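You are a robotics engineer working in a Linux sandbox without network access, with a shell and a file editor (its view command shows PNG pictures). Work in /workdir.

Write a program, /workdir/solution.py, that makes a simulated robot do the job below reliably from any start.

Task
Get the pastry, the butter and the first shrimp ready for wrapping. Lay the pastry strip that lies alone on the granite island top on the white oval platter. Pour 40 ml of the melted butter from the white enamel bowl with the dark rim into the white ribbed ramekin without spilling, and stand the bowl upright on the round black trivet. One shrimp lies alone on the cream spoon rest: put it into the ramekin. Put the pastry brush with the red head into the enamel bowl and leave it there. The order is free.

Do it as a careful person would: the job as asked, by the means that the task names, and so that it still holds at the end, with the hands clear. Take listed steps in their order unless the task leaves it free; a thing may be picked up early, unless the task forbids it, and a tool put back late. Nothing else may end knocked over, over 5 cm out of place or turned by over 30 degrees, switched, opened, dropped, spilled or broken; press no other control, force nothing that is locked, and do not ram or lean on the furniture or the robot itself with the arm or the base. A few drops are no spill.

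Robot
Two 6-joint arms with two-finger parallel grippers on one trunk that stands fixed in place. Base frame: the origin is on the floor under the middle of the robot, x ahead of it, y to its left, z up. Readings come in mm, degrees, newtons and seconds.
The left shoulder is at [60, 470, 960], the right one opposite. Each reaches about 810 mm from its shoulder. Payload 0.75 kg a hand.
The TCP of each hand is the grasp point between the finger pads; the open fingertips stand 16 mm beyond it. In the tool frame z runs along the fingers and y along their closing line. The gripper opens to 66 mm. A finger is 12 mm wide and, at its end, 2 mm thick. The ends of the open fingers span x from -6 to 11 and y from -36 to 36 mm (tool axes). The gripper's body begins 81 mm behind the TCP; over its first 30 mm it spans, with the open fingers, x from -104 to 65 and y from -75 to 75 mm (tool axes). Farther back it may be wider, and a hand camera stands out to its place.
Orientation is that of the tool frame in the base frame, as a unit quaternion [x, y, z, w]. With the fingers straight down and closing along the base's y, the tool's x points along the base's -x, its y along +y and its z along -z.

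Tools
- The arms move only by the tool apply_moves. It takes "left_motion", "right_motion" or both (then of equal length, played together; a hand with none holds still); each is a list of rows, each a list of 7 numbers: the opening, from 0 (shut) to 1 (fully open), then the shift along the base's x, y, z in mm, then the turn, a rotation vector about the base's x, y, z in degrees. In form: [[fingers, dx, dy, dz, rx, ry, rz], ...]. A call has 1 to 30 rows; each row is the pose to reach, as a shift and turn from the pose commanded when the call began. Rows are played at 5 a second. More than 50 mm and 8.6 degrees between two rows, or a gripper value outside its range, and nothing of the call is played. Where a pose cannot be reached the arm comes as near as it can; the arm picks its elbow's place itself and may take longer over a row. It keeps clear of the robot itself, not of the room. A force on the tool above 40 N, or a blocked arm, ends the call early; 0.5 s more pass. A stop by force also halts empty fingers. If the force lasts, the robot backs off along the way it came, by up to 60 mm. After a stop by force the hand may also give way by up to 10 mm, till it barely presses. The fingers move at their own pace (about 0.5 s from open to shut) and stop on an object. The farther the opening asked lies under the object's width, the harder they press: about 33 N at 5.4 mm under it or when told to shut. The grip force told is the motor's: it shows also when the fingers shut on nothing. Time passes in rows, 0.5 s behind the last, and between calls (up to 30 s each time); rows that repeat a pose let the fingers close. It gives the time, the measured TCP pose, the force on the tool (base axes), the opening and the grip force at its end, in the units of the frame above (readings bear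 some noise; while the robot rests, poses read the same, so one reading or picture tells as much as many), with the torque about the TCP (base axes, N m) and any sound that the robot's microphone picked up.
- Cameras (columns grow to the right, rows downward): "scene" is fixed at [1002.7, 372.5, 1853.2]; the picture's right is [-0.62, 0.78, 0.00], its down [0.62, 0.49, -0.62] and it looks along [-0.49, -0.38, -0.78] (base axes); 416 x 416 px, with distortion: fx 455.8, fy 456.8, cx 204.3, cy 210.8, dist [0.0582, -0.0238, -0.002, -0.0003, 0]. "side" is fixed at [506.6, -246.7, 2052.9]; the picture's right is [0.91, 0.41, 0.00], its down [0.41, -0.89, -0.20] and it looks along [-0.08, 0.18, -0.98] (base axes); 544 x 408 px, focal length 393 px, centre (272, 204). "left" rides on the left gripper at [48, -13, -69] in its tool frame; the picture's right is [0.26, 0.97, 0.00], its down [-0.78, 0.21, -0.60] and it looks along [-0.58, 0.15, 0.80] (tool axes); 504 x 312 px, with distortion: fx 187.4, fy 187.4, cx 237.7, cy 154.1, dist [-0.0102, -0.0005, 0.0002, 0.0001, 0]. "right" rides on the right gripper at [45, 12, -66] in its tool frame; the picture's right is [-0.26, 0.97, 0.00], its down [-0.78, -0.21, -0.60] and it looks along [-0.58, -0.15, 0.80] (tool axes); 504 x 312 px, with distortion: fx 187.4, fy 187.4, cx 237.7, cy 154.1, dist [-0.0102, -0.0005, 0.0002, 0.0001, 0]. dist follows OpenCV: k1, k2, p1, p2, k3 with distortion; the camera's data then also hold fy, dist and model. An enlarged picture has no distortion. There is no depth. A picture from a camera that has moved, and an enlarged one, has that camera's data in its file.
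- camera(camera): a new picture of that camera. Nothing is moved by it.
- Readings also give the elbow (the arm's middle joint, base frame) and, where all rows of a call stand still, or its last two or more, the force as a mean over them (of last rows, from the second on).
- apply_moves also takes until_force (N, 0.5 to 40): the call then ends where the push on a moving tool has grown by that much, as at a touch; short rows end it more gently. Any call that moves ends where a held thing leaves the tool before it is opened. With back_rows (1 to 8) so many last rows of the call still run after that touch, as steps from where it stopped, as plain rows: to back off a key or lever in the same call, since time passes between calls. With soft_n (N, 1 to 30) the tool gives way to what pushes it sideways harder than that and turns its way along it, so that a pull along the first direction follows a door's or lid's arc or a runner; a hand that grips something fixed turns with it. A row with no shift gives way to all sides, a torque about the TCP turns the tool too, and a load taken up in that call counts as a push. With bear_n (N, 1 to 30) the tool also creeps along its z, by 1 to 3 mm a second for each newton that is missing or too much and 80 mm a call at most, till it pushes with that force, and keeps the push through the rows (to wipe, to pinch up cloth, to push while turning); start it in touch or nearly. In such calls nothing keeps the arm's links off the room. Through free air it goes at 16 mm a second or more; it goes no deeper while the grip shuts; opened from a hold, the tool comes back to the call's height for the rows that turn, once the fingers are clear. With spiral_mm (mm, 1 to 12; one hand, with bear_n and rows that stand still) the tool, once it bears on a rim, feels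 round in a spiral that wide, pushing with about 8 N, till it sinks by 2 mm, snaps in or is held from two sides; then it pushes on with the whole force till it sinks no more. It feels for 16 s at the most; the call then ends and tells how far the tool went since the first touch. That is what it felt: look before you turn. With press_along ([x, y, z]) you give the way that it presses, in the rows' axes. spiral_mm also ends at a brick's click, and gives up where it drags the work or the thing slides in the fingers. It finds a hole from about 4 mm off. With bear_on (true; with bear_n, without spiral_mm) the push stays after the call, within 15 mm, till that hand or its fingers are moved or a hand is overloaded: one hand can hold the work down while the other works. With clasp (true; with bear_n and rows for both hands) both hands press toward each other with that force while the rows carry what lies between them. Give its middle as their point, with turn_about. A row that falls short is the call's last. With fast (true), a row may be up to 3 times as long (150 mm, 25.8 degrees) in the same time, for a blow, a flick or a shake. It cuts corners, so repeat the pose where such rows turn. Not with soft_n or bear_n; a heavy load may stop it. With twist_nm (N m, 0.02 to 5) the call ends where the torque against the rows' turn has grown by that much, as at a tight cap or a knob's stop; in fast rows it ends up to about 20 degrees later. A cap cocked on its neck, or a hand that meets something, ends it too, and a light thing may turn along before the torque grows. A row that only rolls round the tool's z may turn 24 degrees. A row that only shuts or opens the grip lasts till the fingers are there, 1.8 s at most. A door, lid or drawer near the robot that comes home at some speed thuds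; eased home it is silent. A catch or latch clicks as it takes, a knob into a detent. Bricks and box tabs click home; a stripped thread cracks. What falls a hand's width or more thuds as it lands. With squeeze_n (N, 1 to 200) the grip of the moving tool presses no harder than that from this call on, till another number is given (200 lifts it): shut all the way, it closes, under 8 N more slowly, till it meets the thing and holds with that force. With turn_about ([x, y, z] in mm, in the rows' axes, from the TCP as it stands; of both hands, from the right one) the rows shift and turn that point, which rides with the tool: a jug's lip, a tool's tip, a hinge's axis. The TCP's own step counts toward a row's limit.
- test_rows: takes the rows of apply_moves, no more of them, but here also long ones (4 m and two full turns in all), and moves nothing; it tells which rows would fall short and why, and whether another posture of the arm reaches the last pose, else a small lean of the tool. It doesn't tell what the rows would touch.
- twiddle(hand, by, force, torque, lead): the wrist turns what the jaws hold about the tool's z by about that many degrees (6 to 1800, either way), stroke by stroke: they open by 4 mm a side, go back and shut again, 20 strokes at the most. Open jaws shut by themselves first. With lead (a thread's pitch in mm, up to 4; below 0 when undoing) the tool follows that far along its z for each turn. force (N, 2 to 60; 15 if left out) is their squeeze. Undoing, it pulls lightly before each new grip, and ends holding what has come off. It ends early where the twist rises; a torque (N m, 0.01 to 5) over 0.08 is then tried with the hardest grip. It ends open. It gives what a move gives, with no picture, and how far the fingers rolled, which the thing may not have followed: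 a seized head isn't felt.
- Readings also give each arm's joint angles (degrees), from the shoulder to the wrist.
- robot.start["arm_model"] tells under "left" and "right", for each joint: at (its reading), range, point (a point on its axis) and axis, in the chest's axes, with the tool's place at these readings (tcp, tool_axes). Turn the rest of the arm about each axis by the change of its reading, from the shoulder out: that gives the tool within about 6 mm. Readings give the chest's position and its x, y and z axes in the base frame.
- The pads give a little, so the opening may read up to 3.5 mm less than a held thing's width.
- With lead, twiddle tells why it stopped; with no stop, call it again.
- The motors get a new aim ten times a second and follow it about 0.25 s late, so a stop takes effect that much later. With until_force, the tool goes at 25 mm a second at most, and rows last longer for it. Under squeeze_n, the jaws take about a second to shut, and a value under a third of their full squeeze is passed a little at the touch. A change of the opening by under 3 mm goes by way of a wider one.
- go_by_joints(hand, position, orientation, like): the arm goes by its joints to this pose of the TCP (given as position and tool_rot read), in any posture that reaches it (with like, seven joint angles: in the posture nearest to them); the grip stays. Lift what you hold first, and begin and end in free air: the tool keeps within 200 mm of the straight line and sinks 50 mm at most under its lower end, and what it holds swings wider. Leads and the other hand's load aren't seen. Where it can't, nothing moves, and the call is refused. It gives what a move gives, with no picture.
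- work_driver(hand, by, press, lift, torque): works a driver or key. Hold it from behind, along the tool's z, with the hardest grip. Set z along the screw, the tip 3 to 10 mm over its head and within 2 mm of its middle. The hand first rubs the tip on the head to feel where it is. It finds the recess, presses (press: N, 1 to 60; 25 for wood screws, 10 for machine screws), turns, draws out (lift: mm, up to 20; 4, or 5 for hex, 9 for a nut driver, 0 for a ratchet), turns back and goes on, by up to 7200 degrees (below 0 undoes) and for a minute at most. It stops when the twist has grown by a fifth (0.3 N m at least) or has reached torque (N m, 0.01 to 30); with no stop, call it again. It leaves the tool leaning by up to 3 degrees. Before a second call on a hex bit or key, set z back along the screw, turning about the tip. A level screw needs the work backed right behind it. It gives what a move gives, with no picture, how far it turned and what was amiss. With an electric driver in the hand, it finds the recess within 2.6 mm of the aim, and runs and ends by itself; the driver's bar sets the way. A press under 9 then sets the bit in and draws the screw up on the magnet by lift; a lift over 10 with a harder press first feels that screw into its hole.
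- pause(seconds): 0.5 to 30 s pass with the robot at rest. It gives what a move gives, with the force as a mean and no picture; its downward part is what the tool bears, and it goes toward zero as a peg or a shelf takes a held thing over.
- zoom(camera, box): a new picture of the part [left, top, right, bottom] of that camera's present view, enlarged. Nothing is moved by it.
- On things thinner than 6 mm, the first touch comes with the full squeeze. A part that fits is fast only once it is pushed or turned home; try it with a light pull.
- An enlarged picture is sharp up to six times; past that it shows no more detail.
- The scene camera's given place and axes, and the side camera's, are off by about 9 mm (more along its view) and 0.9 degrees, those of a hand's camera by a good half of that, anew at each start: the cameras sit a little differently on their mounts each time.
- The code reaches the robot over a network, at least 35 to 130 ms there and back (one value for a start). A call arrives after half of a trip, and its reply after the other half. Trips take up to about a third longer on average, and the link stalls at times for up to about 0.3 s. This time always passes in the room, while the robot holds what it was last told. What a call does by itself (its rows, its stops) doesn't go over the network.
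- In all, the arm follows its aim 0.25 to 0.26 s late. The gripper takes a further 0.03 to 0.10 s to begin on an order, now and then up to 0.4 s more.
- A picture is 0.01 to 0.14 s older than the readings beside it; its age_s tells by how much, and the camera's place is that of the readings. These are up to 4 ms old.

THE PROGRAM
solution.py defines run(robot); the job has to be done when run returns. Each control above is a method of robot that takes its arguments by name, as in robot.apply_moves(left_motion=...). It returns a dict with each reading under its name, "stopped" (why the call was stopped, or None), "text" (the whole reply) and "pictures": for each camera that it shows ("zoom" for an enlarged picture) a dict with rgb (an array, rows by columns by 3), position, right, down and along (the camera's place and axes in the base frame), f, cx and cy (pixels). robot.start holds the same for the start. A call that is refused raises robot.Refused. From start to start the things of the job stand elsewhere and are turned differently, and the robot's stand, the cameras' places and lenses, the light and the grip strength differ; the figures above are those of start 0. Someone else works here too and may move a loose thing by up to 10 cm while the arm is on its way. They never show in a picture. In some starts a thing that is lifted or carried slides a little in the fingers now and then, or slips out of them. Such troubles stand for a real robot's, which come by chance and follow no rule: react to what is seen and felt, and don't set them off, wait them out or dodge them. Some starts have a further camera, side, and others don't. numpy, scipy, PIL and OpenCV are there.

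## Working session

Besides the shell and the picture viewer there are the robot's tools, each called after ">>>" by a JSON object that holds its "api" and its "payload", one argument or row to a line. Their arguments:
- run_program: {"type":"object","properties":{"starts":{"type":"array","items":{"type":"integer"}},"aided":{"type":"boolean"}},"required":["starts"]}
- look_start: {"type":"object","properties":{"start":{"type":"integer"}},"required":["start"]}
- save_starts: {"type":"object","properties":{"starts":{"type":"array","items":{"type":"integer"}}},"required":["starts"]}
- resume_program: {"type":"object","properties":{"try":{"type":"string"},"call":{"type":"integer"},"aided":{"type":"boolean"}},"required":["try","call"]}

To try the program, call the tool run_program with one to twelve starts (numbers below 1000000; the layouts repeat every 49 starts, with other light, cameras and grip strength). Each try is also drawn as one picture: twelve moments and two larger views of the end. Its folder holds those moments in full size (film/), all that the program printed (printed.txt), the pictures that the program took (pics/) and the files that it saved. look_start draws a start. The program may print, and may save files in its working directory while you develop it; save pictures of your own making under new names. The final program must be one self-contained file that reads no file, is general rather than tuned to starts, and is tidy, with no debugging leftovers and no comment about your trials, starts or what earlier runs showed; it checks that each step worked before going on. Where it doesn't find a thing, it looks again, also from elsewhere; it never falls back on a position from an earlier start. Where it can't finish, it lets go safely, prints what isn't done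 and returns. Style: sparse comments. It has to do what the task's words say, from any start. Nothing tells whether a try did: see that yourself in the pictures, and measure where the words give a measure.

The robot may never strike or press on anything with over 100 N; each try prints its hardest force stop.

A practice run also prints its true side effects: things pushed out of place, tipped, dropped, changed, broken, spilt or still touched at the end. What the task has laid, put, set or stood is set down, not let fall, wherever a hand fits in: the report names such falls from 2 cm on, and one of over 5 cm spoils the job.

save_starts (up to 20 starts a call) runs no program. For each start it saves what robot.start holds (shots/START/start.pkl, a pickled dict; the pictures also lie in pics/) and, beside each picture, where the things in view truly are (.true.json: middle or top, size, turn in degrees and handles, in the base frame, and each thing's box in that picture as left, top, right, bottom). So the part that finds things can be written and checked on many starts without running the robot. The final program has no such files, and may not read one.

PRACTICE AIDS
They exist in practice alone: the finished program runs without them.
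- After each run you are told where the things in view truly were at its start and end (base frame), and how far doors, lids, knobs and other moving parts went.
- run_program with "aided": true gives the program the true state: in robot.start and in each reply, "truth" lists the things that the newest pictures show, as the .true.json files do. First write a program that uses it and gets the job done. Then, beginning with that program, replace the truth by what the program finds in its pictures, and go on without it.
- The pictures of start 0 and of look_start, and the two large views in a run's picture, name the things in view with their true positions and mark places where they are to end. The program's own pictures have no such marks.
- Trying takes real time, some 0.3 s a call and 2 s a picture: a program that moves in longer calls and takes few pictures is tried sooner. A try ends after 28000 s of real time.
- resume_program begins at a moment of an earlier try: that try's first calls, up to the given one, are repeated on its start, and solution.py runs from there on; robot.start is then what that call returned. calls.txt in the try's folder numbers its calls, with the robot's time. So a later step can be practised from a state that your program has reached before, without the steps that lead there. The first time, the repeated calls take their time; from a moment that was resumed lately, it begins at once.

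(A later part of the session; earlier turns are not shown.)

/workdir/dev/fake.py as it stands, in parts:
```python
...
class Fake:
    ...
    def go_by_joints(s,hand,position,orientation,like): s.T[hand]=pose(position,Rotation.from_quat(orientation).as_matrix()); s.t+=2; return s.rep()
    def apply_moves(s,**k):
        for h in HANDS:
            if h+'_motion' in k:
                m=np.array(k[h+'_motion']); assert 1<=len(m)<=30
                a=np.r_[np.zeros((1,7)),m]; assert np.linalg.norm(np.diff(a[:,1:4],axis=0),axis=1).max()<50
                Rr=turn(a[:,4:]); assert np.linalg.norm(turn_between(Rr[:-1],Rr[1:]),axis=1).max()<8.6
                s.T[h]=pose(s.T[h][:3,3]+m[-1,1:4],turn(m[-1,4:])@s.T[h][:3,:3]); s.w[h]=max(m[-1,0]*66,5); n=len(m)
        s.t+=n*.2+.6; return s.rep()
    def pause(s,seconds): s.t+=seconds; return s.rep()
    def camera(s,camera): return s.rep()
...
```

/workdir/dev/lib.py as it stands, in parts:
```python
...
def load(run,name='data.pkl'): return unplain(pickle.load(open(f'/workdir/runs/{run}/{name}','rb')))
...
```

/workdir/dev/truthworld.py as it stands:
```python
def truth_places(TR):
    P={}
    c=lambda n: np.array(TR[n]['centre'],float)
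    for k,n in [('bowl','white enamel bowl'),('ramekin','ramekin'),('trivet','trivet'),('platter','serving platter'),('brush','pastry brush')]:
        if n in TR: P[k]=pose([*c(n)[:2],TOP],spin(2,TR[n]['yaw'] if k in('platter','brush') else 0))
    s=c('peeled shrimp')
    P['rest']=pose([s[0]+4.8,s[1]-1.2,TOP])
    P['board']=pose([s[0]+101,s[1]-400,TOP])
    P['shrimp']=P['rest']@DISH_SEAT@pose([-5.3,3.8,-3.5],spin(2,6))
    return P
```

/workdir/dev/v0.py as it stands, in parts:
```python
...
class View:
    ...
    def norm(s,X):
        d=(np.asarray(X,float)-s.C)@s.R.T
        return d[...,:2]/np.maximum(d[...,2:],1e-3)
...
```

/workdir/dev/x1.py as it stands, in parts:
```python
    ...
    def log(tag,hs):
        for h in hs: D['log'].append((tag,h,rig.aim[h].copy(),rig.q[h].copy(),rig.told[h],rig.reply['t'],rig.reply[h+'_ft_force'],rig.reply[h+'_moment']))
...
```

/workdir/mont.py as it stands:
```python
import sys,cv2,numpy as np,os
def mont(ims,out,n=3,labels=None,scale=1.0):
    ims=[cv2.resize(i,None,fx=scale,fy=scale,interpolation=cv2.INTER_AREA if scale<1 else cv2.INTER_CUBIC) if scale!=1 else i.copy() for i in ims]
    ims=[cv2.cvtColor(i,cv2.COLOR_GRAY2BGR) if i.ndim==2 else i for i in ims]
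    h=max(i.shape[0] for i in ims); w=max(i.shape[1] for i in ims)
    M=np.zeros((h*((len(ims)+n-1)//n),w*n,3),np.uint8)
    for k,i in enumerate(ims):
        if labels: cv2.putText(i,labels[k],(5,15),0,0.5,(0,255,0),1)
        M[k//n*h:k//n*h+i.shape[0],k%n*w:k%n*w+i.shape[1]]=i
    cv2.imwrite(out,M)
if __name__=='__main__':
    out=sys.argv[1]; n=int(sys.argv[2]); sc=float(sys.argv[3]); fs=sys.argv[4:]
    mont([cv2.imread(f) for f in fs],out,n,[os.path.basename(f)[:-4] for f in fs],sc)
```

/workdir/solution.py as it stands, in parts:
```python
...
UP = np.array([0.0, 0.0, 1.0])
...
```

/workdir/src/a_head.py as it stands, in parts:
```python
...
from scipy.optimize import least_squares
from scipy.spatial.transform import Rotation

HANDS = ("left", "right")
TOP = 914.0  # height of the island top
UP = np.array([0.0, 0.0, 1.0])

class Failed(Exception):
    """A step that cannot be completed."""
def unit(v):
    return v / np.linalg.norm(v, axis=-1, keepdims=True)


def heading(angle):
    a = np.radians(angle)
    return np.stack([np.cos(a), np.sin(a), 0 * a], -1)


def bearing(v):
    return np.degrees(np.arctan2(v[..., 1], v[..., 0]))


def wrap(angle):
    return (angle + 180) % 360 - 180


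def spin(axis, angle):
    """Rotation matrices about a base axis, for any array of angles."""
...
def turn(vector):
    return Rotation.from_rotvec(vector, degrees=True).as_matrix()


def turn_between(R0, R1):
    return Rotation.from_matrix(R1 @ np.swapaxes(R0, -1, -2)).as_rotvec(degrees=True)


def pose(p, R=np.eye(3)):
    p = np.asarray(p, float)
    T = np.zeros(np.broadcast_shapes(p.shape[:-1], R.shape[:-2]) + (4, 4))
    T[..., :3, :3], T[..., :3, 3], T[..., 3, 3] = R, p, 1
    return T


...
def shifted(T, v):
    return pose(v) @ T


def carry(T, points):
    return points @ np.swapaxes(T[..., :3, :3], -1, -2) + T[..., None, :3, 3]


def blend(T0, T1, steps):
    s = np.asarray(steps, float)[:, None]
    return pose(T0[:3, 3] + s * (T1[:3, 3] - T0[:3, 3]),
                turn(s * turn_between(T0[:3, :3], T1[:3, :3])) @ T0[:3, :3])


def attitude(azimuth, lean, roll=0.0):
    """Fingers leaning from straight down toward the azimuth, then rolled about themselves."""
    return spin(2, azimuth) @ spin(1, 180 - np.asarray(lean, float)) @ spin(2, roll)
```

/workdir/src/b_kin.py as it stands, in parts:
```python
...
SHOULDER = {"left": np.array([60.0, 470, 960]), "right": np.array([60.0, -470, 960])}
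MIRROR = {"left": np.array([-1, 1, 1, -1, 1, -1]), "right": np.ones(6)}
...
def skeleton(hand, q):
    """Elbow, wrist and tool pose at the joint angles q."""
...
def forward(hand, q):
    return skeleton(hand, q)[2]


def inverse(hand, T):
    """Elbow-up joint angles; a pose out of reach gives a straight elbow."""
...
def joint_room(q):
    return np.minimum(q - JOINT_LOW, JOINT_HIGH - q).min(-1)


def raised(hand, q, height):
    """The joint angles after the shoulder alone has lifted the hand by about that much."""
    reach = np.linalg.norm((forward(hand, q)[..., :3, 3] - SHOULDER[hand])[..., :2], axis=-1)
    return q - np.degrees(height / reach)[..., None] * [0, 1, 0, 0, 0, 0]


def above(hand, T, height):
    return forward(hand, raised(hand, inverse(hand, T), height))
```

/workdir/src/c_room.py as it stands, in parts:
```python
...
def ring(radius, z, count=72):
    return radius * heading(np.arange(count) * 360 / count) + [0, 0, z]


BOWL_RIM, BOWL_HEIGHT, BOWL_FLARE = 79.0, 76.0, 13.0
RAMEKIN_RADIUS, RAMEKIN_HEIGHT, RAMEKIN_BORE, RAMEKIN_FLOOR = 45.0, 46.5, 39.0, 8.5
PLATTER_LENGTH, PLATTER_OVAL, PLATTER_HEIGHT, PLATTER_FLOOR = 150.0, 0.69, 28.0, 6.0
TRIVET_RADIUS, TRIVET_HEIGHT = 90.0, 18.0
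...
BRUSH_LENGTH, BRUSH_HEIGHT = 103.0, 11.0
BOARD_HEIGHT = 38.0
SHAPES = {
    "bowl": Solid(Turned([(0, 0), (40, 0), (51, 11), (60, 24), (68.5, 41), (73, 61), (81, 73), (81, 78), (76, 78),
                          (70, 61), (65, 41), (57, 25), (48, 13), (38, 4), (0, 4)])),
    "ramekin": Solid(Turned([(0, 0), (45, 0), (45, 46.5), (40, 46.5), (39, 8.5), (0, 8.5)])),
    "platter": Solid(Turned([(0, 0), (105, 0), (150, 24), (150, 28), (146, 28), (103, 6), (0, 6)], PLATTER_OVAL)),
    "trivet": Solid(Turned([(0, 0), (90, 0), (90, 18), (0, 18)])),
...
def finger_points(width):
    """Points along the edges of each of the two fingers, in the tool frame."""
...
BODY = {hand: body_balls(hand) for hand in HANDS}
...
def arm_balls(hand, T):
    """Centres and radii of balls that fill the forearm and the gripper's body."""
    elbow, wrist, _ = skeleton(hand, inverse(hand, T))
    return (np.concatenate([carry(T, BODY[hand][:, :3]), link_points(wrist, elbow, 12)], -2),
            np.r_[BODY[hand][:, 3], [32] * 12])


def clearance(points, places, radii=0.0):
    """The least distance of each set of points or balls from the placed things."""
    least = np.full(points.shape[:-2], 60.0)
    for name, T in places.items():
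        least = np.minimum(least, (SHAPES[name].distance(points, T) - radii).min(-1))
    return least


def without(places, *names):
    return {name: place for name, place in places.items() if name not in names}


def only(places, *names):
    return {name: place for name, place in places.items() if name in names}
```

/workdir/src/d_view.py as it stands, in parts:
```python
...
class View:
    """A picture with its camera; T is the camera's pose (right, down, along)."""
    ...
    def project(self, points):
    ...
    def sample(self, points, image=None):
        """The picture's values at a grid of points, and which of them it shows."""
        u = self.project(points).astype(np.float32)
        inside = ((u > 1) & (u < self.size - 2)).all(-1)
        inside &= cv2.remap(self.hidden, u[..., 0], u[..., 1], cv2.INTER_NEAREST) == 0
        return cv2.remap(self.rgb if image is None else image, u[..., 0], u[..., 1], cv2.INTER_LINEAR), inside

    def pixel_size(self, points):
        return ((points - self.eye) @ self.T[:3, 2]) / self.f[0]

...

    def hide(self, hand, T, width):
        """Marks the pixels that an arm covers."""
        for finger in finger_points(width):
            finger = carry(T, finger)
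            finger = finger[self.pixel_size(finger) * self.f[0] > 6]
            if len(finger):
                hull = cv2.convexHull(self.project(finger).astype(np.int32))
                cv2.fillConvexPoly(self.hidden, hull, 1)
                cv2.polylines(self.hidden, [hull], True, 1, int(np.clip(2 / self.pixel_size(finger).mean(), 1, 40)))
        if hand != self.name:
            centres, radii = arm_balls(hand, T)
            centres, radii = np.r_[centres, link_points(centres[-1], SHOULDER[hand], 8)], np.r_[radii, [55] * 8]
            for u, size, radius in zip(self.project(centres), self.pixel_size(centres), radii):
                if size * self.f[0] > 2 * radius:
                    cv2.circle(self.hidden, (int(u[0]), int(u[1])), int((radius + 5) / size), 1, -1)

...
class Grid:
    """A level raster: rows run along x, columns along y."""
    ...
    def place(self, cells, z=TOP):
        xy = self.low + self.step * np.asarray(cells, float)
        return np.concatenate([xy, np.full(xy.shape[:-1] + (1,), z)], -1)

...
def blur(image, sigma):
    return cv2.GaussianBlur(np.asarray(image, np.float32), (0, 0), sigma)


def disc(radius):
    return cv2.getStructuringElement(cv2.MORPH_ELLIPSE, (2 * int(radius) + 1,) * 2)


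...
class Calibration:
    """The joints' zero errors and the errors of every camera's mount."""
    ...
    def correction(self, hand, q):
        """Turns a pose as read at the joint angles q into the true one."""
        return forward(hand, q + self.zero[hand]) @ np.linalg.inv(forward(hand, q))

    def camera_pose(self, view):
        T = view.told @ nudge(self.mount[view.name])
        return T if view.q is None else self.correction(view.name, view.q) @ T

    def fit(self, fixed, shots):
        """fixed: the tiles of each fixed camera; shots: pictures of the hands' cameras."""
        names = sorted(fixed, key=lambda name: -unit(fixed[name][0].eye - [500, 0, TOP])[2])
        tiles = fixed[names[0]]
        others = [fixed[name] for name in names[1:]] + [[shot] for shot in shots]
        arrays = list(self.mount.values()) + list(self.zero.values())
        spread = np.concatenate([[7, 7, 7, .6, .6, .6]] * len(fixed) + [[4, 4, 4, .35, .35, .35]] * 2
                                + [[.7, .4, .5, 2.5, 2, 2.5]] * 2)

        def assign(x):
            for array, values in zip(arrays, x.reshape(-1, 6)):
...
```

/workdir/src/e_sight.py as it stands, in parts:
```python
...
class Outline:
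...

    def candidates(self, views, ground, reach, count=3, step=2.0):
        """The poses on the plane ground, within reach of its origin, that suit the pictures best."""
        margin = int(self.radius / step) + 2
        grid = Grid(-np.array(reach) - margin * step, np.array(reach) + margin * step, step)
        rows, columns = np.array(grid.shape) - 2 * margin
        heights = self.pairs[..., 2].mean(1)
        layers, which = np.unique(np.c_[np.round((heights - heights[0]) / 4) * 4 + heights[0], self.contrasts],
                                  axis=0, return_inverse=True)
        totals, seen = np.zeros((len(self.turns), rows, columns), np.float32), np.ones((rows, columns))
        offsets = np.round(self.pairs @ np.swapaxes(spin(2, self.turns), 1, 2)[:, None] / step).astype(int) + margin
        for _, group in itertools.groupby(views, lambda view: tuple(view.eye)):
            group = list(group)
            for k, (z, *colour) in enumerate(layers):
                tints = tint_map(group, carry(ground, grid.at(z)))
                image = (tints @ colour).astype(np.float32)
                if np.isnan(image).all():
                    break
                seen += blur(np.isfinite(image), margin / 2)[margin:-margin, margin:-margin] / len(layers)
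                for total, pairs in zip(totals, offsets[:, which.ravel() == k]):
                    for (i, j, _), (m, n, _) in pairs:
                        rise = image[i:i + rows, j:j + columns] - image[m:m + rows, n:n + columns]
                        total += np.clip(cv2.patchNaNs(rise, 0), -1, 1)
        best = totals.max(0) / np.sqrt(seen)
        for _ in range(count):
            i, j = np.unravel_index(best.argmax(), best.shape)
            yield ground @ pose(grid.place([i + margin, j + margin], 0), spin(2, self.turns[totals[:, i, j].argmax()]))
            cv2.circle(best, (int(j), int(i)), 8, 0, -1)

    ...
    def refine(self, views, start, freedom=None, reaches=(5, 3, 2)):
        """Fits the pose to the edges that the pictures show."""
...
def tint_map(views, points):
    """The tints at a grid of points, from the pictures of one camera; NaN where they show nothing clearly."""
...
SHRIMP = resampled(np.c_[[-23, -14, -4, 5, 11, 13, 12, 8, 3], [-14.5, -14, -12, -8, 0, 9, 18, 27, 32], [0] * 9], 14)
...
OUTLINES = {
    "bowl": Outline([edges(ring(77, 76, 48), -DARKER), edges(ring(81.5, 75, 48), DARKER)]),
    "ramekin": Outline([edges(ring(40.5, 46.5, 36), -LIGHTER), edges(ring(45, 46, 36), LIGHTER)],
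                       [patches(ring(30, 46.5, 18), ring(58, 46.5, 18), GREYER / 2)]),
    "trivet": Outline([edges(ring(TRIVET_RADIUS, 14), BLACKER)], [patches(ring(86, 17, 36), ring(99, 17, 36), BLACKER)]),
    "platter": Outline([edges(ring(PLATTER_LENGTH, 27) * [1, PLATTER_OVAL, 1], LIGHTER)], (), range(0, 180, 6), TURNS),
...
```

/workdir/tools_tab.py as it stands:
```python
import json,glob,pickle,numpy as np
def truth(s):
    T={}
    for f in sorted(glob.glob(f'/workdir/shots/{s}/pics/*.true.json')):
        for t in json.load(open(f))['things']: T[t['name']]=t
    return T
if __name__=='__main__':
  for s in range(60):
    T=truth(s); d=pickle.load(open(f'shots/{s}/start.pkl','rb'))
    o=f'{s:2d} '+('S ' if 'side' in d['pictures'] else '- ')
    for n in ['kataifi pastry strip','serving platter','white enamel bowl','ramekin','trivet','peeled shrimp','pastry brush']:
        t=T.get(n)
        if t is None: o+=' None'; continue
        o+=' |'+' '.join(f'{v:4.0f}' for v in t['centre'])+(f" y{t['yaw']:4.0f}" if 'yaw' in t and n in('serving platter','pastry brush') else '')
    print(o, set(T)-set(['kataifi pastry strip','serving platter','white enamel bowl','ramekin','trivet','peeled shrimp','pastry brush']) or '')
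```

```bash
cd /workdir && cat > src/f_rig.py <<'E'


# ---------------------------------------------------------------- motion

FULL_OPENING = 66.0
PARK = np.array([-20.0, -15, 90, 0, 100, 0])
SAFE = TOP + 125  # the hands travel above this height
SLACK = np.array([0.09, 0.13, 0.13, 0.25, 0.2, 0.3])  # a joint does not turn back for less


class Rig:
    """The robot with its two arms and its cameras."""

    def __init__(self, robot):
        self.robot, self.reply = robot, robot.start
        self.first = {name: View(picture, name) for name, picture in robot.start["pictures"].items()}
        self.fixed = [name for name in self.first if name not in HANDS]
        self.calibration = Calibration(self.fixed)
        self.arms = {hand: Arm(self, hand) for hand in HANDS}

    def wait(self, seconds):
        self.reply = self.robot.pause(seconds=seconds)

    def play(self, aims, **options):
        """Plays one row for each set of commanded joint angles."""
        count = max(len(q) for q in aims.values())
        for first in range(0, count, 30):
            motions, index = {}, np.arange(first, min(first + 30, count))
            for arm, q in aims.items():
                q = np.asarray(q)[np.minimum(index, len(q) - 1)]
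                T, T0 = forward(arm.hand, q), arm.commanded
                motions[arm.hand + "_motion"] = np.c_[np.full(len(T), arm.opening), T[:, :3, 3] - T0[:3, 3],
                                                      turn_between(T0[:3, :3], T[:, :3, :3])].tolist()
                arm.aim, arm.commanded = q[-1], T[-1]
            self.reply = self.robot.apply_moves(**motions, **options)
            reason = self.reply["stopped"]
            if reason:
                for arm in aims:
                    arm.jump(arm.q + arm.lag(arm.q).mean(0))
                raise Failed(reason)

    def placed(self, view):
        """Gives a view its true pose and marks what the arms hide in it."""
        view.q = self.arms[view.name].q if view.name in HANDS else None
        view.T, view.hidden = self.calibration.camera_pose(view), np.zeros_like(view.hidden)
        for arm in self.arms.values():
            view.hide(arm.hand, arm.tool, arm.width)
            if arm.load in SHAPES:
                view.cover(arm.load, arm.tool @ arm.held)
        return view

    def snap(self, name, box=None):
        if box is None:
            return self.placed(View(self.robot.camera(camera=name)["pictures"][name], name))
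        return self.placed(View(self.robot.zoom(camera=name, box=[int(v) for v in box])["pictures"]["zoom"], name))

    def look(self, name, point, radius):
        """An enlarged picture of the surroundings of a point, if that camera sees some of them."""
        view = copy.copy(self.first[name])
        if name in HANDS:
            view.told = self.arms[name].told @ self.arms[name].mount
        u, size = self.placed(view).project(point), view.pixel_size(point)
        around = point + np.array([ring(share * radius, 0, 12) for share in (0.3, 0.7)])
        if size * view.f[0] < 60 or view.sample(around)[1].mean() < 0.2:
            return None
        half = max(radius / size, 20)
        return self.snap(name, [*np.maximum(u - half, 0), *np.minimum(u + half, view.size)])

    def views(self, point, radius):
        return [view for view in (self.look(name, point, radius) for name in self.first) if view]

    def tiles(self, name):
        """Enlarged pictures of a fixed camera that together cover the arms' part of the top."""
        view = self.first[name]
        u = view.project(Grid((250, -660), (781, 521), 20).at(TOP).reshape(-1, 3))
        u = u[((u > 0) & (u < view.size)).all(1)]
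        zoom = np.clip(view.pixel_size(MIDDLE) / 1.3, 1, 6)
        counts = np.ceil(np.ptp(u, axis=0) / view.size * zoom).astype(int)
        size = np.ptp(u, axis=0) / counts
        corners = [u.min(0) + size * cell for cell in np.ndindex(*counts)]
        return [self.snap(name, [*np.maximum(low - 2, 0), *np.minimum(low + size + 2, view.size)])
                for low in corners if ((u >= low) & (u <= low + size)).all(1).sum() >= 15]


class Arm:
    """One arm. Its soft joints trail their aim, by an amount that depends on the way they turn."""

    def __init__(self, rig, hand):
        self.rig, self.hand = rig, hand
        self.opening, self.squeeze = 1.0, 200
        self.load, self.held = None, None  # the name of what it holds, and its pose in the tool frame
        self.aim, self.commanded = self.q, self.told
        self.mount = np.linalg.inv(self.told) @ rig.first[hand].told
        self.way, self.bias = np.zeros(6, int), np.zeros((2, 6))

    @property
    def other(self):
        return self.rig.arms[HANDS[self.hand == "left"]]

    @property
    def q(self):
        return np.delete(self.rig.reply[self.hand + "_joint angles"], 2) * MIRROR[self.hand]

    @property
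    def told(self):
        reply = self.rig.reply
        return pose(reply[self.hand + "_position"], Rotation.from_quat(reply[self.hand + "_tool_rot"]).as_matrix())

    @property
    def tool(self):
        return self.rig.calibration.correction(self.hand, self.q) @ self.told

    @property
    def width(self):
        return self.rig.reply[self.hand + "_gripper_width"]

    def joints(self, T):
        return inverse(self.hand, T) - self.rig.calibration.zero[self.hand]

    def poses(self, q):
        return forward(self.hand, q + self.rig.calibration.zero[self.hand])

    def lag(self, q):
        """Aim less reading, for joints that turn down (first row) and up (second row)."""
        reach = np.hypot(*(skeleton(self.hand, q)[1] - SHOULDER[self.hand])[:2])
        return self.bias + [[-0.15, 0.3 - 0.0061 * reach, -0.9, -0.3, -0.45, -0.3], [0.15, -0.55, 0.1, 0.3, 0.1, 0.3]]

    def jump(self, q):
        T = forward(self.hand, q)
        self.rig.reply = self.rig.robot.go_by_joints(
            hand=self.hand, position=T[:3, 3].tolist(), orientation=Rotation.from_matrix(T[:3, :3]).as_quat().tolist(),
            like=np.insert(q * MIRROR[self.hand], 2, 0).tolist())
        self.aim, self.commanded = np.array(q, float), T

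    def between(self, q0, q1, step=45.0):
        """Rows along the straight line in joint space, none longer than step."""
        for count in itertools.count(1):
            q = np.linspace(q0, q1, count + 1)
            T = forward(self.hand, q)
            if (np.linalg.norm(np.diff(T[:, :3, 3], axis=0), axis=1).max() < step and
                    np.linalg.norm(turn_between(T[:-1, :3, :3], T[1:, :3, :3]), axis=1).max() < min(8.2, step / 3)):
                return q[1:]

    def aims(self, path, hold):
        """The aims that make the readings follow a path of joint angles."""
        at, aims = self.q, [self.aim]
        for q in path:
            moves = abs(q - at) > np.where((q > at) == self.way, 0.06, SLACK)
            way = np.where(moves, q > at, self.way).astype(int)
            lag = self.lag(q)[way, range(6)]
            if (way != self.way)[:3].any() and abs(q - at).max() < 4:
                aims.extend(self.between(aims[-1], np.where(moves, at + lag, aims[-1])))
            aims.extend(self.between(aims[-1], np.where(moves, q + lag, aims[-1])))
            at, self.way = np.where(moves, q, at), way
        return np.array(aims[1:] + aims[-1:] * hold)

    def follow(self, path, hold=2):
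        """Plays a path of joint angles and learns from the lag at its end."""
        aims = self.aims(path, hold)
        moved = abs(aims - self.aim).max(0) > 0
        self.rig.play({self: aims}, squeeze_n=self.squeeze)
        error = self.aim - self.q - self.lag(self.q)[self.way, range(6)]
        self.bias[self.way, range(6)] += 0.7 * np.clip(error, -1.5, 1.5) * moved

    def settle(self, T, tolerance=1.3):
        for _ in range(3):
            if gap(self.tool, T) > tolerance:
                self.follow([self.joints(T)], hold=1)

    def trace(self, poses, rows=10):
        """Follows a list of tool poses, taking readings every few rows."""
        path = self.joints(np.asarray(poses))
        for part in np.array_split(path, -(-len(path) // rows)):
            self.follow(part)

    def glide(self, T, step=8.0):
        """A straight move of the tool."""
        angle = np.linalg.norm(turn_between(self.tool[:3, :3], T[:3, :3]))
        count = int(max(np.linalg.norm(T[:3, 3] - self.tool[:3, 3]), 3 * angle) / step) + 1
        self.trace(blend(self.tool, T, np.arange(1, count + 1) / count))

    def move(self, q, step=35.0):
        self.follow(self.between(self.q, q, step))

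    def lift(self, height, step=12.0):
        self.move(raised(self.hand, self.q, height), step)

    def lower(self, z):
        """Lets the shoulder down till the TCP is at height z or the hand meets something; gives the height reached."""
        self.follow([raised(self.hand, self.q, -4.0)], hold=1)
        heights, sent = [self.tool[2, 3]], []
        while heights[-1] > z + 0.6:
            sent.append(np.clip((heights[-1] - z) / 3, min(heights[-1] - z + 0.2, 3), 5))
            self.rig.play({self: [raised(self.hand, self.aim, -sent[-1])] * 2}, squeeze_n=self.squeeze)
            heights.append(self.tool[2, 3])
            if any(sum(sent[-n:]) - (heights[-n - 1] - heights[-1]) > 3.3 for n in (1, 2, 3)[:len(sent)]):
                break
        return heights[-1]

    def lowest(self, q):
        """The height of the lowest part of the hand or its load."""
        points = [BODY[self.hand], [(0, y, 16, 10) for y in (-33, 33)]]
        if self.load in SHAPES:
            points.append(np.pad(carry(self.held, SHAPES[self.load].skin), ((0, 0), (0, 1))))
        points = np.concatenate(points)
        return (carry(self.poses(q), points[:, :3])[..., 2] - points[:, 3]).min(-1)

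    def rise(self):
        if self.lowest(self.q) < SAFE - 10:
            self.lift(SAFE - self.lowest(self.q), 20)

    def travel(self, goal):
        """Goes to the joint angles goal high over the things, after the other arm has made way."""
        self.rise()
        path = self.between(self.q, goal, 35)
        path = raised(self.hand, path, np.maximum(SAFE - self.lowest(path), 0))
        if not self.other.load and self.other.gap_to(self.poses(np.r_[path, [goal]])).min() < 25:
            self.other.park()
        self.follow(path)
        if abs(path[-1] - goal).max() > 0.5:
            self.move(goal, 25)

    def park(self):
        self.rise()
        path = self.between(self.q, PARK * MIRROR[self.hand], 40)
        self.follow(raised(self.hand, path, np.maximum(SAFE - self.lowest(path), 0)))

    def gap_to(self, T, own=None):
        """The distance of the other arm, at each of the tool poses T, from this one (or from its poses own)."""
        own = self.tool[None] if own is None else own
        mine, theirs = (np.concatenate([arm_balls(hand, P)[0][:, ::2], P[:, None, :3, 3]], 1)
                        for hand, P in ((self.hand, own), (self.other.hand, T)))
        return cKDTree(mine.reshape(-1, 3)).query(theirs)[0].min(1) - 75

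    def set_fingers(self, width, squeeze=200):
        self.opening, self.squeeze = width / FULL_OPENING, squeeze
        self.rig.play({self: [self.aim] * 3}, squeeze_n=squeeze)


def gap(T0, T1):
    """How far two poses lie apart; a degree counts as 1.5 mm."""
    return np.hypot(np.linalg.norm(T0[:3, 3] - T1[:3, 3]), 1.5 * np.linalg.norm(turn_between(T0[:3, :3], T1[:3, :3])))
E
python3 - <<'E'
s=open('/workdir/src/a_head.py').read()
s=s.replace("from scipy.spatial.transform","from scipy.spatial import cKDTree\nfrom scipy.spatial.transform")
s=s.replace('UP = np.array([0.0, 0.0, 1.0])','MIDDLE = np.array([500.0, -70.0, TOP])  # of the part of it that the arms reach\nUP = np.array([0.0, 0.0, 1.0])')
open('/workdir/src/a_head.py','w').write(s)
s=open('/workdir/src/d_view.py').read()
a=s.index('    def hide('); b=s.index('        if hand != self.name:')
s=s[:a]+'''    def mask_hull(self, points):
        points = points[self.pixel_size(points) * self.f[0] > 6]
        if len(points):
            hull = cv2.convexHull(self.project(points).astype(np.int32))
            cv2.fillConvexPoly(self.hidden, hull, 1)
            cv2.polylines(self.hidden, [hull], True, 1, int(np.clip(3 / self.pixel_size(points).mean(), 1, 40)))

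    def cover(self, name, T):
        """Marks the pixels that a thing covers."""
        for skin in SHAPES[name].skins:
            self.mask_hull(carry(T, skin))

    def apart_from(self, places):
        view = copy.copy(self)
        view.hidden = self.hidden.copy()
        for name, T in places.items():
            view.cover(name, T)
        return view

    def hide(self, hand, T, width):
        """Marks the pixels that an arm covers."""
        for finger in finger_points(width):
            self.mask_hull(carry(T, finger))
'''+s[b:]
s=s.replace("-unit(fixed[name][0].eye - [500, 0, TOP])[2]","-unit(fixed[name][0].eye - MIDDLE)[2]")
open('/workdir/src/d_view.py','w').write(s)
E
```

```text
(no output)
```

```bash
cd /workdir && cat > src/g_plan.py <<'E'


# ---------------------------------------------------------------- planning

Plan = collections.namedtuple("Plan", "score hand pose place", defaults=(None, None, None))
NO_PLAN = Plan(-np.inf)
OPENING = {"strip": 56.0, "bowl": 44.0, "ramekin": 30.0, "shrimp": 30.0, "brush": 44.0}
HOVER = 5.0  # flat things are planned with the fingertips this far over the ground, which is then felt for


def combinations(*values):
    return [a.ravel() for a in np.meshgrid(*values, indexing="ij")]


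def best(plans, purpose=None):
    plan = max([NO_PLAN, *plans], key=lambda plan: plan.score)
    if purpose and plan is NO_PLAN:
        raise Failed(f"there is no room or reach to {purpose}")
    return plan


def comfort(hand, T):
    """0 for poses far from the joints' limits and from a stretched elbow, down to minus infinity out of reach."""
    q = inverse(hand, T)
    slack = np.minimum(3 * joint_room(q), q[..., 2] - 25)
    return np.where(slack > 4, 2 * np.log(np.clip(slack, 4, 30) / 30), -np.inf)


def spare(hand, T, width, places):
    """By how much the arm keeps farther from things than it needs to."""
    centres, radii = arm_balls(hand, T)
    least = np.minimum((centres[..., 2] - radii).min(-1) - TOP, clearance(centres, places, radii)) - 6
    free = least > -2
    fingers = carry(T[free], np.concatenate(finger_points(width)))
    least[free] = np.min([least[free], clearance(fingers, without(places, "rest")) - 4,
                          3 * clearance(fingers, only(places, "rest")) - 3], 0)
    return least


def safety(hand, T, width, places, heights=(0, 14, 45)):
    """0 for poses that the arm comes down to with room to spare, down to minus infinity if it would touch."""
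    room = np.full(len(T), 12.0)
    for height in heights:
        free = room > -2
        room[free] = np.minimum(room[free], spare(hand, above(hand, T[free], height), width, places))
    return np.where(room > -2, np.interp(room, [-2, 0, 4, 12], [-8.5, -3, -0.5, 0]), -np.inf)


def ranked(hand, T, merit, width, places, count=1):
    """The indices and scores of the best tool poses, best first."""
    bound = merit + comfort(hand, T)
    order, score = np.argsort(-bound)[:np.isfinite(bound).sum()], np.full(len(T), -np.inf)
    for first in range(0, len(order), 300):
        part = order[first:first + 300]
        score[part] = bound[part] + safety(hand, T[part], width, places)
        if (score > bound[part[-1]] - 0.5).sum() >= count:
            break
    top = np.argsort(-score)[:min(count, np.isfinite(score).sum())]
    return zip(top, score[top])


def choose(hand, T, merit, width, places):
    return best(Plan(score, hand, T[i]) for i, score in ranked(hand, T, merit, width, places))


def plan_put(hand, held, spots, merit, width, places):
    """The best of the poses spots for a thing that has the pose held in the tool frame."""
    T = spots @ np.linalg.inv(held)
    return best(Plan(score, hand, T[i], spots[i]) for i, score in ranked(hand, T, merit, width, places))


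def pinches(skews, banks):
    """Tool poses with the fingertips' middle at the origin that close across x, with their skew and bank."""
    skew, bank, lean, flip = combinations(skews, banks, np.arange(-75.0, 76, 3), [0.0, 180])
    return pose(np.zeros(3), spin(2, skew) @ spin(0, bank) @ attitude(0, lean, flip)) @ pose([-2.5, 0, -16]), skew, bank


def flat_pinches(point, along, places):
    """Pinches across a flat thing, with the fingertips just over what it lies on, and their merits."""
    grips, skew, _ = pinches([-10.0, 0, 10], [0.0])
    T = pose([*point[:2], ground(point, places) + HOVER], spin(2, along)) @ grips
    T[:, 2, 3] += 6.5 * abs(T[:, 2, 0])
    return T, -(skew / 10) ** 2 - 3 * (1 + T[:, 2, 2])


def rim_grips(radius, height, flare, slant, side):
    """Tool poses in a vessel's frame that pinch its wall at bearing 0, slanting along the wall."""
    return pose([radius, 0, height], spin(1, flare) @ spin(0, slant) @ spin(1, 180) @ spin(2, side))


def around(place, step):
    yaw = np.arange(0.0, 360, step)
    return place @ pose(np.zeros(3), spin(2, yaw))


def plan_viewpoint(arm, point, places, distances, elevation, azimuth=None, others=None):
    """A pose from which a hand's camera sees a point, clear of the other arm (at the poses others)."""
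    wanted = elevation, distances[0]
    around_it, elevation, roll, aside, distance = combinations(
        np.arange(0.0, 360, 15), wanted[0] + np.arange(-30, 13, 6.0), np.arange(0.0, 360, 30), [12.0, 22], distances)
    sight = attitude(around_it + 180, 90 - elevation, roll)
    R = sight @ spin(1, aside)
    T = pose(point - distance[:, None] * sight[:, :, 2] - R @ arm.mount[:3, 3], R)
    merit = -abs(elevation - wanted[0]) / 8 - (aside - 12) / 10 - 3 * np.log(distance / wanted[1])
    merit += comfort(arm.hand, T) - abs(arm.joints(T) - arm.q).max(1) / 120
    if azimuth is not None:
        merit -= (wrap(around_it - azimuth) / 25) ** 2 + abs(elevation - wanted[0]) / 4
    order = np.argsort(-merit)[:np.isfinite(merit).sum()]
    for first in range(0, len(order), 100):
        part = order[first:first + 100]
        free = (spare(arm.hand, T[part], FULL_OPENING, places) > 20) & (arm.other.gap_to(T[part], others) > 40)
        if free.any():
            return Plan(merit[part[free][0]], arm.hand, T[part[free][0]])
    return NO_PLAN


# the pastry strip

STRIP_LENGTH, STRIP_HOLD, STRIP_PULL = 212.0, 30.0, 45.0


def plan_strip_grasp(points, places):
    """A pinch near one of the strip's ends; its place has x running along the strip."""
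    plans = []
    for spot, hand in itertools.product(strip_ends(points, STRIP_HOLD), HANDS):
        T, merit = flat_pinches(spot[:3, 3], bearing(spot[:3, 0]), places)
        merit += comfort(hand, shifted(T, 15 * UP - STRIP_PULL * spot[:3, 0]))
        for i, score in ranked(hand, T, merit, OPENING["strip"], places):
            drape = plan_drape(hand, np.linalg.inv(T[i]) @ spot, places)
            plans.append(Plan(score + drape.score, hand, T[i], spot))
    return best(plans, "take the pastry")


def pitched(hand, T):
    """The pose T, turned about the fingers' closing line as little as the arm's reach allows."""
    pitch = np.arange(-60.0, 61, 5)
    options = T @ pose(np.zeros(3), spin(1, pitch))
    score = comfort(hand, options) - abs(pitch) / 30
    return Plan(score.max(), hand, options[score.argmax()])


def plan_drape(hand, held, places):
    """The poses at which the hanging strip first touches the platter (place) and is let go (pose)."""
    plans, hanging = [], STRIP_LENGTH - STRIP_HOLD
    for way in around(places["platter"] @ pose([0, 0, PLATTER_FLOOR]), 180):
        pitch, yaw = combinations(np.arange(-30.0, 31, 6), [-8.0, 0, 8])
        spots = way @ pose(np.zeros(3), spin(2, yaw)) @ pose([STRIP_HOLD - STRIP_LENGTH / 2, 0, 0], spin(1, pitch))
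        spots[:, 2, 3] += 3
        end = plan_put(hand, held, spots, -abs(pitch) / 20 - abs(yaw) / 8, 30, places)
        if end is not NO_PLAN:
            start = pitched(hand, shifted(end.pose, hanging * (way[:3, 0] + UP)))
            plans.append(Plan(end.score + start.score, hand, end.pose, start.pose))
    return best(plans)


# the bowl

CARRY_HEIGHT = TOP + 61  # of the carried bowl's lowest point


def bowl_pose(rim_centre, yaw, way, tilt):
    """The bowl at carrying height, tipped toward the bearing way."""
    R = spin(2, way) @ spin(1, tilt) @ spin(2, yaw - way)
    p = rim_centre - BOWL_HEIGHT * R[..., 2]
    p[..., 2] = CARRY_HEIGHT - (R[..., 2, :] @ SHAPES["bowl"].skin.T).min(-1)
    return pose(p, R)


def pouring(ramekin, yaw, way, tilt):
    """The bowl tipped with its lip just short of the ramekin's middle."""
    back = 16 + BOWL_RIM * np.cos(np.radians(tilt))
    return bowl_pose(ramekin[:3, 3] - back[..., None] * heading(way), yaw, way, tilt)


def plan_pour(hand, held, places):
    """The score, the bowl's yaw and the bearing to pour toward, facing the other hand's camera."""
    way, offset = combinations(np.arange(-60.0, 61, 10), np.arange(90.0, 151, 15))
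    score = -(way / 30) ** 2 - ((offset - 120) / 30) ** 2
    side = 1 if hand == "right" else -1
    way = side * (150 + way)
    for tilt in (25, 45, 62):
        bowls = pouring(places["ramekin"], way + side * offset, way, np.full(len(way), tilt))
        T = bowls @ np.linalg.inv(held)
        score += (comfort(hand, T) + safety(hand, T, 6, without(places, "bowl"), [0])) / 2
        score[clearance(carry(bowls, SHAPES["bowl"].skin), without(places, "bowl")) < 8] = -np.inf
    i = score.argmax()
    return score[i], way[i] + side * offset[i], way[i]


def plan_bowl_stand(hand, held, yaw, places):
    spots = around(places["trivet"] @ pose([0, 0, TRIVET_HEIGHT]), 10)
    merit = -abs(wrap(bearing(spots[:, :3, 0]) - yaw)) / 60
    return plan_put(hand, held, spots, merit, OPENING["bowl"], without(places, "bowl"))


def plan_bowl_grasp(places):
    """A pinch of the bowl's wall from which it can be poured and then stood on the trivet."""
    plans, bowls = [], around(places["bowl"], 5)
    for hand, slant, side in itertools.product(HANDS, (40, 25, 10), (-90, 90)):
        grip = rim_grips(73.4, 60.4, BOWL_FLARE, slant * (1 if hand == "right" else -1), side)
        score, yaw, _ = plan_pour(hand, np.linalg.inv(grip), places)
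        score += plan_bowl_stand(hand, np.linalg.inv(grip), yaw, places).score - (40 - slant) / 20
        merit = score - abs(wrap(bearing(bowls[:, :3, 0]) - yaw)) / 60
        plans.append(plan_put(hand, np.linalg.inv(grip), bowls, merit, OPENING["bowl"], places))
    return best(plans, "take the bowl")


# the shrimp and the ramekin

def shrimp_grasps(places):
    """The best pinches across the shrimp's body, were the ramekin not there; place is where the pinch turns it."""
    grips, skew, bank = pinches(np.arange(-32, 33, 8.0), np.arange(-24, 25, 8.0))
    i, depth = combinations(range(1, 12), [4.0, 2.0, 0.0])
    spots = places["shrimp"] @ pose(SHRIMP[i] - depth[:, None] * UP, spin(2, bearing(np.gradient(SHRIMP, axis=0))[i]))
    T = (spots[:, None] @ grips).reshape(-1, 4, 4)
    merit = -((skew / 21) ** 2 + (bank / 21) ** 2 + (0.15 * (4 - depth) ** 2 + 0.07 * (i - 5.5) ** 2)[:, None]).ravel()
    plans = []
    for hand in HANDS:
        for k, _ in ranked(hand, T, merit, OPENING["shrimp"], without(places, "shrimp", "ramekin"), 200):
            spot, turned = spots[k // len(grips)], pose(np.zeros(3), spin(2, skew[k % len(grips)]))
            plans.append(Plan(merit[k], hand, T[k], spot @ turned @ np.linalg.inv(spot) @ places["shrimp"]))
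    return plans


def plan_shrimp_grasp(grasps, places):
    plans = []
    for hand, group in itertools.groupby(grasps, lambda plan: plan.hand):
        merit, _, T, turned = map(np.array, zip(*group))
        plans += [Plan(score, hand, T[i], turned[i])
                  for i, score in ranked(hand, T, merit, OPENING["shrimp"], without(places, "shrimp"))]
    return best(plans)


def plan_shrimp_put(hand, held, places):
    yaw, roll, pitch, drop = combinations(np.arange(0.0, 360, 15), *[np.arange(-36.0, 37, 12)] * 2, np.arange(0, 31, 6))
    R = spin(2, yaw) @ spin(0, roll) @ spin(1, pitch)
    body = SHRIMP @ np.swapaxes(R, 1, 2)
    p = places["ramekin"][:3, 3] - R @ SHRIMP_MIDDLE
    p[:, 2] = places["ramekin"][2, 3] + RAMEKIN_FLOOR + 8 + drop - body[..., 2].min(1)
    fall = drop + body[..., 2].mean(1) - body[..., 2].min(1)
    return plan_put(hand, held, pose(p, R), -(fall / 12) ** 2, 24, without(places, "shrimp"))


def plan_ramekin_move(target, places):
    """A pinch of the ramekin's rim with which it can be set down at the target."""
    slant, side = combinations(np.arange(-48.0, 49, 8), [-90.0, 90])
    T = (around(places["ramekin"], 10)[:, None] @ rim_grips(42, 42.5, 0, slant, side)).reshape(-1, 4, 4)
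    there, plans = shifted(T, target - places["ramekin"][:3, 3]), []
    for hand in HANDS:
        merit = comfort(hand, there) - np.tile(abs(slant) / 30, 36)
        for i, score in ranked(hand, T, merit, OPENING["ramekin"], places, 20):
            score += safety(hand, there[[i]], OPENING["ramekin"], without(places, "ramekin", "shrimp"))[0]
            plans.append(Plan(score, hand, T[i], places["ramekin"]))
    return best(plans)


def plan_room_for_shrimp(grasps, places):
    """Where the ramekin had best stand while the shrimp is taken."""
    home, options = places["ramekin"][:3, 3], [(plan_shrimp_grasp(grasps, places).score, 0, 0)]
    for distance, way in zip(*combinations([25, 38, 60, 80, 100, 125], np.arange(0, 360, 15))):
        path = pose(home + np.linspace(15, distance, 5)[:, None] * heading(way))
        if clearance(carry(path, SHAPES["ramekin"].skin), without(places, "ramekin")).min() > 6:
            score = plan_shrimp_grasp(grasps, {**places, "ramekin": path[-1]}).score
            options.append((score - 1 - distance / 100 - 0.7 * (distance > 40), distance, way))
    for score, distance, way in sorted(options, reverse=True):
        target = home + distance * heading(way)
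        if np.isfinite(score) and (not distance or plan_ramekin_move(target, places).score > -4):
            return target
    raise Failed("there is no room or reach to take the shrimp")


# the brush

def plan_brush_put(hand, held, places):
    """The head on the bowl's floor, the handle over its rim."""
    spots = around(places["bowl"], 10) @ pose([30, 0, 6], spin(1, 34)) @ pose([-BRUSH_LENGTH, 0, 0])
    return plan_put(hand, held, spots, 0, 34, without(places, "brush"))


def plan_brush_grasp(places):
    plans, brush = [], places["brush"]
    for hand, along in itertools.product(HANDS, (-58, -74)):
        T, merit = flat_pinches(brush[:3, 3] + along * brush[:3, 0], bearing(brush[:3, 0]), places)
        for i, score in ranked(hand, T, merit - abs(along + 58) / 20, OPENING["brush"], without(places, "brush"), 15):
            score += plan_brush_put(hand, np.linalg.inv(shifted(T[i], -HOVER * UP)) @ brush, places).score
            plans.append(Plan(score, hand, T[i], brush))
    return best(plans, "take the brush")
E
cat >> src/c_room.py <<'E'


def ground(point, places):
    """The height of the surface on which a thing would lie at that point."""
    z = TOP + np.arange(BOARD_HEIGHT + 1)
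    inside = clearance(np.c_[np.tile(point[:2], (len(z), 1)), z][:, None], only(places, "platter", "trivet", "board")) < 0
    return z[inside].max(initial=TOP)
E
cat >> src/e_sight.py <<'E'
SHRIMP_MIDDLE = np.array([-8.0, 6, 0])  # of the smallest circle round it


# ---------------------------------------------------------------- finding things by their colour

def cameras(views):
    """The pictures, grouped by the place that they were taken from."""
    return [list(group) for _, group in itertools.groupby(views, lambda view: tuple(view.eye))]


def largest_patch(mask, gap_cells):
    mask = cv2.morphologyEx(mask.astype(np.uint8), cv2.MORPH_OPEN, disc(2))
    count, labels, sizes, _ = cv2.connectedComponentsWithStats(cv2.dilate(mask, disc(gap_cells)))
    return (mask > 0) & (labels == 1 + sizes[1:, cv2.CC_STAT_AREA].argmax()) if count > 1 else mask > 0


def pastry_in(views, points, stone):
    """Which of a grid of points some picture shows as pastry, and which it shows at all."""
    pastry, shown = np.zeros((2, *points.shape[:2]), bool)
    for group in cameras(views):
        _, red, green = np.moveaxis(tint_map(group, points) - stone[group[0].name], -1, 0)
        yellow = blur(np.nan_to_num(green - 1.3 * red), 1)
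        pastry |= (yellow > 0.055) & (green > 0) & (green < 0.25) & (red < 0.05)
        shown |= np.isfinite(red)
    return pastry, shown


def long_axis(points):
    return np.append(np.linalg.eigh(np.cov(points[:, :2].T))[1][:, 1], 0)


def strip_ends(points, inset):
    """Poses on the strip that far from each of its ends, with x running along it."""
    run = points @ long_axis(points)
    for end in points[[run.argmin(), run.argmax()]]:
        near = part = points[np.linalg.norm(points - end, axis=1) < 100]
        for _ in range(3):
            axis = long_axis(part)
            axis *= np.sign(axis @ (part.mean(0) - end))
            depth = near @ axis - np.percentile(near @ axis, 1)
            part = near[depth < 75]
        yield pose(near[abs(depth - inset) < 10].mean(0), spin(2, bearing(axis)))


def find_board(view, stone):
    """The cutting board, by the corner at which it comes nearest to the robot's right."""
    grid = Grid((500, -700), (1000, 500), 4.0)
    tints, shown = view.tints(grid.at(TOP + BOARD_HEIGHT))
    wood = largest_patch(shown & (blur(tints[..., 2] - stone[2], 1) > 0.2), 0)
    if wood.sum() * grid.step ** 2 > 30000:
        return pose(np.percentile(grid.at(TOP)[wood], 0.5, axis=0))


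def butter_volume(view, ramekin):
    """Millilitres in the ramekin, from the height at which its far wall turns yellow."""
    T = OUTLINES["ramekin"].refine([view], ramekin, [2, 2, 0.5, 0, 0, 0])
    z = np.arange(38, 5, -0.1)
    wall = (RAMEKIN_BORE - 1) * heading(bearing(T[:3, 3] - view.eye) + np.arange(-60, 61, 2.0))
    yellow = np.median(view.tints(carry(T, wall + z[:, None, None] * UP))[0] @ [-0.2, -1.3, 1], axis=1)
    wet = yellow - np.median(yellow[:50]) > 0.16
    return max(ML_PER_MM * (z[wet.argmax()] - DRY_LEVEL), 0) if wet.any() else 0.0


ML_PER_MM, DRY_LEVEL = np.pi * RAMEKIN_BORE ** 2 / 1000, 9.0
E
python3 - <<'E'
s=open('/workdir/src/e_sight.py').read()
s=s.replace('''        for _, group in itertools.groupby(views, lambda view: tuple(view.eye)):
            group = list(group)
''','''        for group in cameras(views):
''').replace("count=3, step","count=4, step")
open('/workdir/src/e_sight.py','w').write(s)
E
cat > dev/p6.py <<'E'
from lib import *
from tools_tab import truth
exec(open('truthworld.py').read())
def d(p):
    if p.pose is None: return 'none'
    z=p.pose[:3,2]; return f"{p.score:5.1f} {p.hand[0]} L{np.degrees(np.arccos(-z[2])):3.0f} az{bearing(z):4.0f} x{p.pose[2,0]:4.1f}"
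def strip_of(TR):
    k=np.array(TR['kataifi pastry strip']['centre'],float); return carry(pose([*k[:2],TOP],spin(2,-9.5)),Grid((-106,-19),(106,19),2).at(0).reshape(-1,3))
for s in map(int,sys.argv[1:]) if len(sys.argv)>1 else range(49):
    TR=truth(s); P=truth_places(TR); rm=P['ramekin'][:3,3]; t=time.time(); o=f'{s:2d} {rm[:2]}'
    p=plan_strip_grasp(strip_of(TR),P); dr=plan_drape(p.hand,np.linalg.inv(p.pose)@p.place,P); o+=f' strip {d(p)} drape {d(dr)} y{dr.pose[1,3]-P["platter"][1,3]:.0f}'
    p=plan_bowl_grasp(P); held=np.linalg.inv(p.pose)@p.place; sc,yaw,way=plan_pour(p.hand,held,P); st=plan_bowl_stand(p.hand,held,yaw,P)
    o+=f' | bowl {d(p)} y{bearing(p.place[:3,0]):.0f} pour {sc:.1f} {yaw:.0f} {way:.0f} st {st.score:.1f} {bearing(st.place[:3,0]):.0f}'; P['bowl']=st.place
    G=shrimp_grasps(P); tg=plan_room_for_shrimp(G,P); v=tg-rm; o+=f' | room {np.linalg.norm(v):.0f}/{bearing(v):.0f}'
    if v.any(): o+=' '+d(plan_ramekin_move(tg,P))
    P['ramekin']=pose(tg); p=plan_shrimp_grasp(G,P); pu=plan_shrimp_put(p.hand,np.linalg.inv(p.pose)@p.place,P); o+=f' shr {d(p)} put {d(pu)} z{carry(pu.place,SHRIMP)[:,2].mean()-TOP-16.5:.0f}'
    P['ramekin']=pose(rm); p=plan_brush_grasp(P); o+=f' | brush {d(p)} {d(plan_brush_put(p.hand,np.linalg.inv(p.pose)@p.place,P))}'
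    print(o,round(time.time()-t),flush=True)
E
cd dev && python3 p6.py 0 1 2 3 4 5 6 11 24
```

```text
 0 [600.   0.] strip  -5.0 l L 12 az  -9 x 0.2 drape  -5.0 l L 12 az -82 x 0.2 y81 | bowl  -2.5 r L 42 az   5 x 0.6 y-100 pour -1.2 260 140 st 0.0 -100 | room 0/0 shr -15.3 l L 54 az -37 x-0.6 put  -7.4 l L 47 az -31 x-0.1 z26 | brush  -0.1 r L 18 az  -9 x-0.3   0.0 r L 52 az  80 x-0.8 3
 1 [500.   0.] strip  -2.4 l L 12 az  -9 x 0.2 drape  -2.4 l L 12 az -90 x 0.2 y82 | bowl  -1.0 r L 28 az  26 x 0.4 y-90 pour -0.0 270 150 st 0.0 -90 | room 0/0 shr  -2.8 l L 44 az -64 x 0.6 put  -3.9 l L 29 az -42 x 0.2 z18 | brush  -0.0 r L  9 az  15 x-0.2   0.0 r L 43 az  90 x-0.7 10
 2 [500. -50.] strip  -2.7 l L 12 az  -9 x 0.2 drape  -2.6 l L 12 az -90 x 0.2 y82 | bowl  -1.0 r L 28 az  26 x 0.4 y-90 pour 0.0 270 150 st 0.0 -90 | room 38/180  -1.4 r L 16 az  20 x 0.3 shr  -1.5 r L 45 az  51 x-0.7 put  -2.5 r L 31 az 101 x-0.2 z17 | brush   0.0 r L  0 az  39 x-0.0   0.0 r L 34 az  90 x 0.6 12
 3 [550. -50.] strip  -3.8 l L 12 az  -9 x 0.2 drape  -3.8 l L 12 az -90 x 0.2 y82 | bowl  -1.1 r L 28 az  16 x 0.4 y-100 pour -0.1 260 140 st 0.0 -100 | room 100/-105  -2.8 r L 32 az  50 x 0.5 shr  -1.4 r L 56 az  28 x-0.8 put  -2.5 r L 33 az  86 x-0.3 z17 | brush  -0.0 r L  9 az  55 x 0.2   0.0 r L 43 az  80 x 0.7 7
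 4 [ 500. -100.] strip  -3.0 l L 15 az  -9 x-0.3 drape  -2.9 l L 15 az -90 x-0.3 y78 | bowl  -1.1 r L 28 az  21 x 0.4 y-95 pour 0.0 270 150 st 0.0 -90 | room 25/-105  -0.6 r L  0 az-140 x-0.0 shr  -0.6 r L 35 az  25 x-0.5 put  -2.5 r L 28 az  67 x 0.0 z17 | brush   0.0 r L  0 az-175 x 0.0   0.0 r L 34 az  90 x-0.6 10
 5 [550.   0.] strip  -4.2 l L  3 az  -9 x 0.1 drape  -3.9 l L  3 az -90 x 0.1 y79 | bowl  -1.3 r L 42 az  15 x 0.6 y-90 pour 0.0 270 150 st 0.0 -90 | room 0/0 shr  -5.1 l L 49 az -51 x-0.6 put  -6.2 l L 43 az -46 x-0.2 z24 | brush  -3.0 r L 39 az -73 x-0.6   0.0 r L 73 az  97 x-0.9 10Traceback (most recent call last):
  File "/workdir/dev/p6.py", line 14, in <module>
    G=shrimp_grasps(P); tg=plan_room_for_shrimp(G,P); v=tg-rm; o+=f' | room {np.linalg.norm(v):.0f}/{bearing(v):.0f}'
                           ~~~~~~~~~~~~~~~~~~~~^^^^^
  File "/workdir/src/g_plan.py", line 269, in plan_room_for_shrimp
    raise Failed("there is no room or reach to take the shrimp")
lib.Failed: there is no room or reach to take the shrimp
```

```bash
cd /workdir && python3 - <<'E'
s=open('src/g_plan.py').read()
a=s.index('def pitched('); b=s.index('def plan_drape')
s=s[:a]+'''def within_reach(hand, T):
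    """The pose T, pitched and leant away from the shoulder as little as the arm's reach allows."""
    pitch, lean = combinations(np.arange(-40.0, 41, 8), np.arange(0.0, 46, 5))
    sideways = unit(np.cross(T[:3, 3] - SHOULDER[hand], UP))
    options = pose(T[:3, 3], turn(lean[:, None] * sideways) @ T[:3, :3] @ spin(1, pitch))
    score = comfort(hand, options) - (pitch / 40) ** 2 - (lean / 30) ** 2
    return Plan(score.max(), hand, options[score.argmax()])


'''+s[b:]
s=s.replace("start = pitched(","start = within_reach(")
a=s.index('    for score, distance, way in sorted(options'); b=s.index('# the brush')
s=s[:a]+'''    plans = []
    for score, distance, way in sorted(options, reverse=True)[:8]:
        target = home + distance * heading(way)
        plans.append(Plan(score + (plan_ramekin_move(target, places).score / 2 if distance else 0), place=target))
    return best(plans, "take the shrimp").place


'''+s[b:]
s=s.replace("score - 1 - distance / 100","score - distance / 100")
open('src/g_plan.py','w').write(s)
E
cd dev && python3 p6.py 0 3 5 6 11 24 25 33
```

```text
Traceback (most recent call last):
  File "/workdir/dev/p6.py", line 14, in <module>
    G=shrimp_grasps(P); tg=plan_room_for_shrimp(G,P); v=tg-rm; o+=f' | room {np.linalg.norm(v):.0f}/{bearing(v):.0f}'
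                           ~~~~~~~~~~~~~~~~~~~~^^^^^
  File "/workdir/src/g_plan.py", line 270, in plan_room_for_shrimp
    return best(plans, "take the shrimp").place
           ~~~~^^^^^^^^^^^^^^^^^^^^^^^^^^
  File "/workdir/src/g_plan.py", line 18, in best
    raise Failed(f"there is no room or reach to {purpose}")
lib.Failed: there is no room or reach to take the shrimp
```

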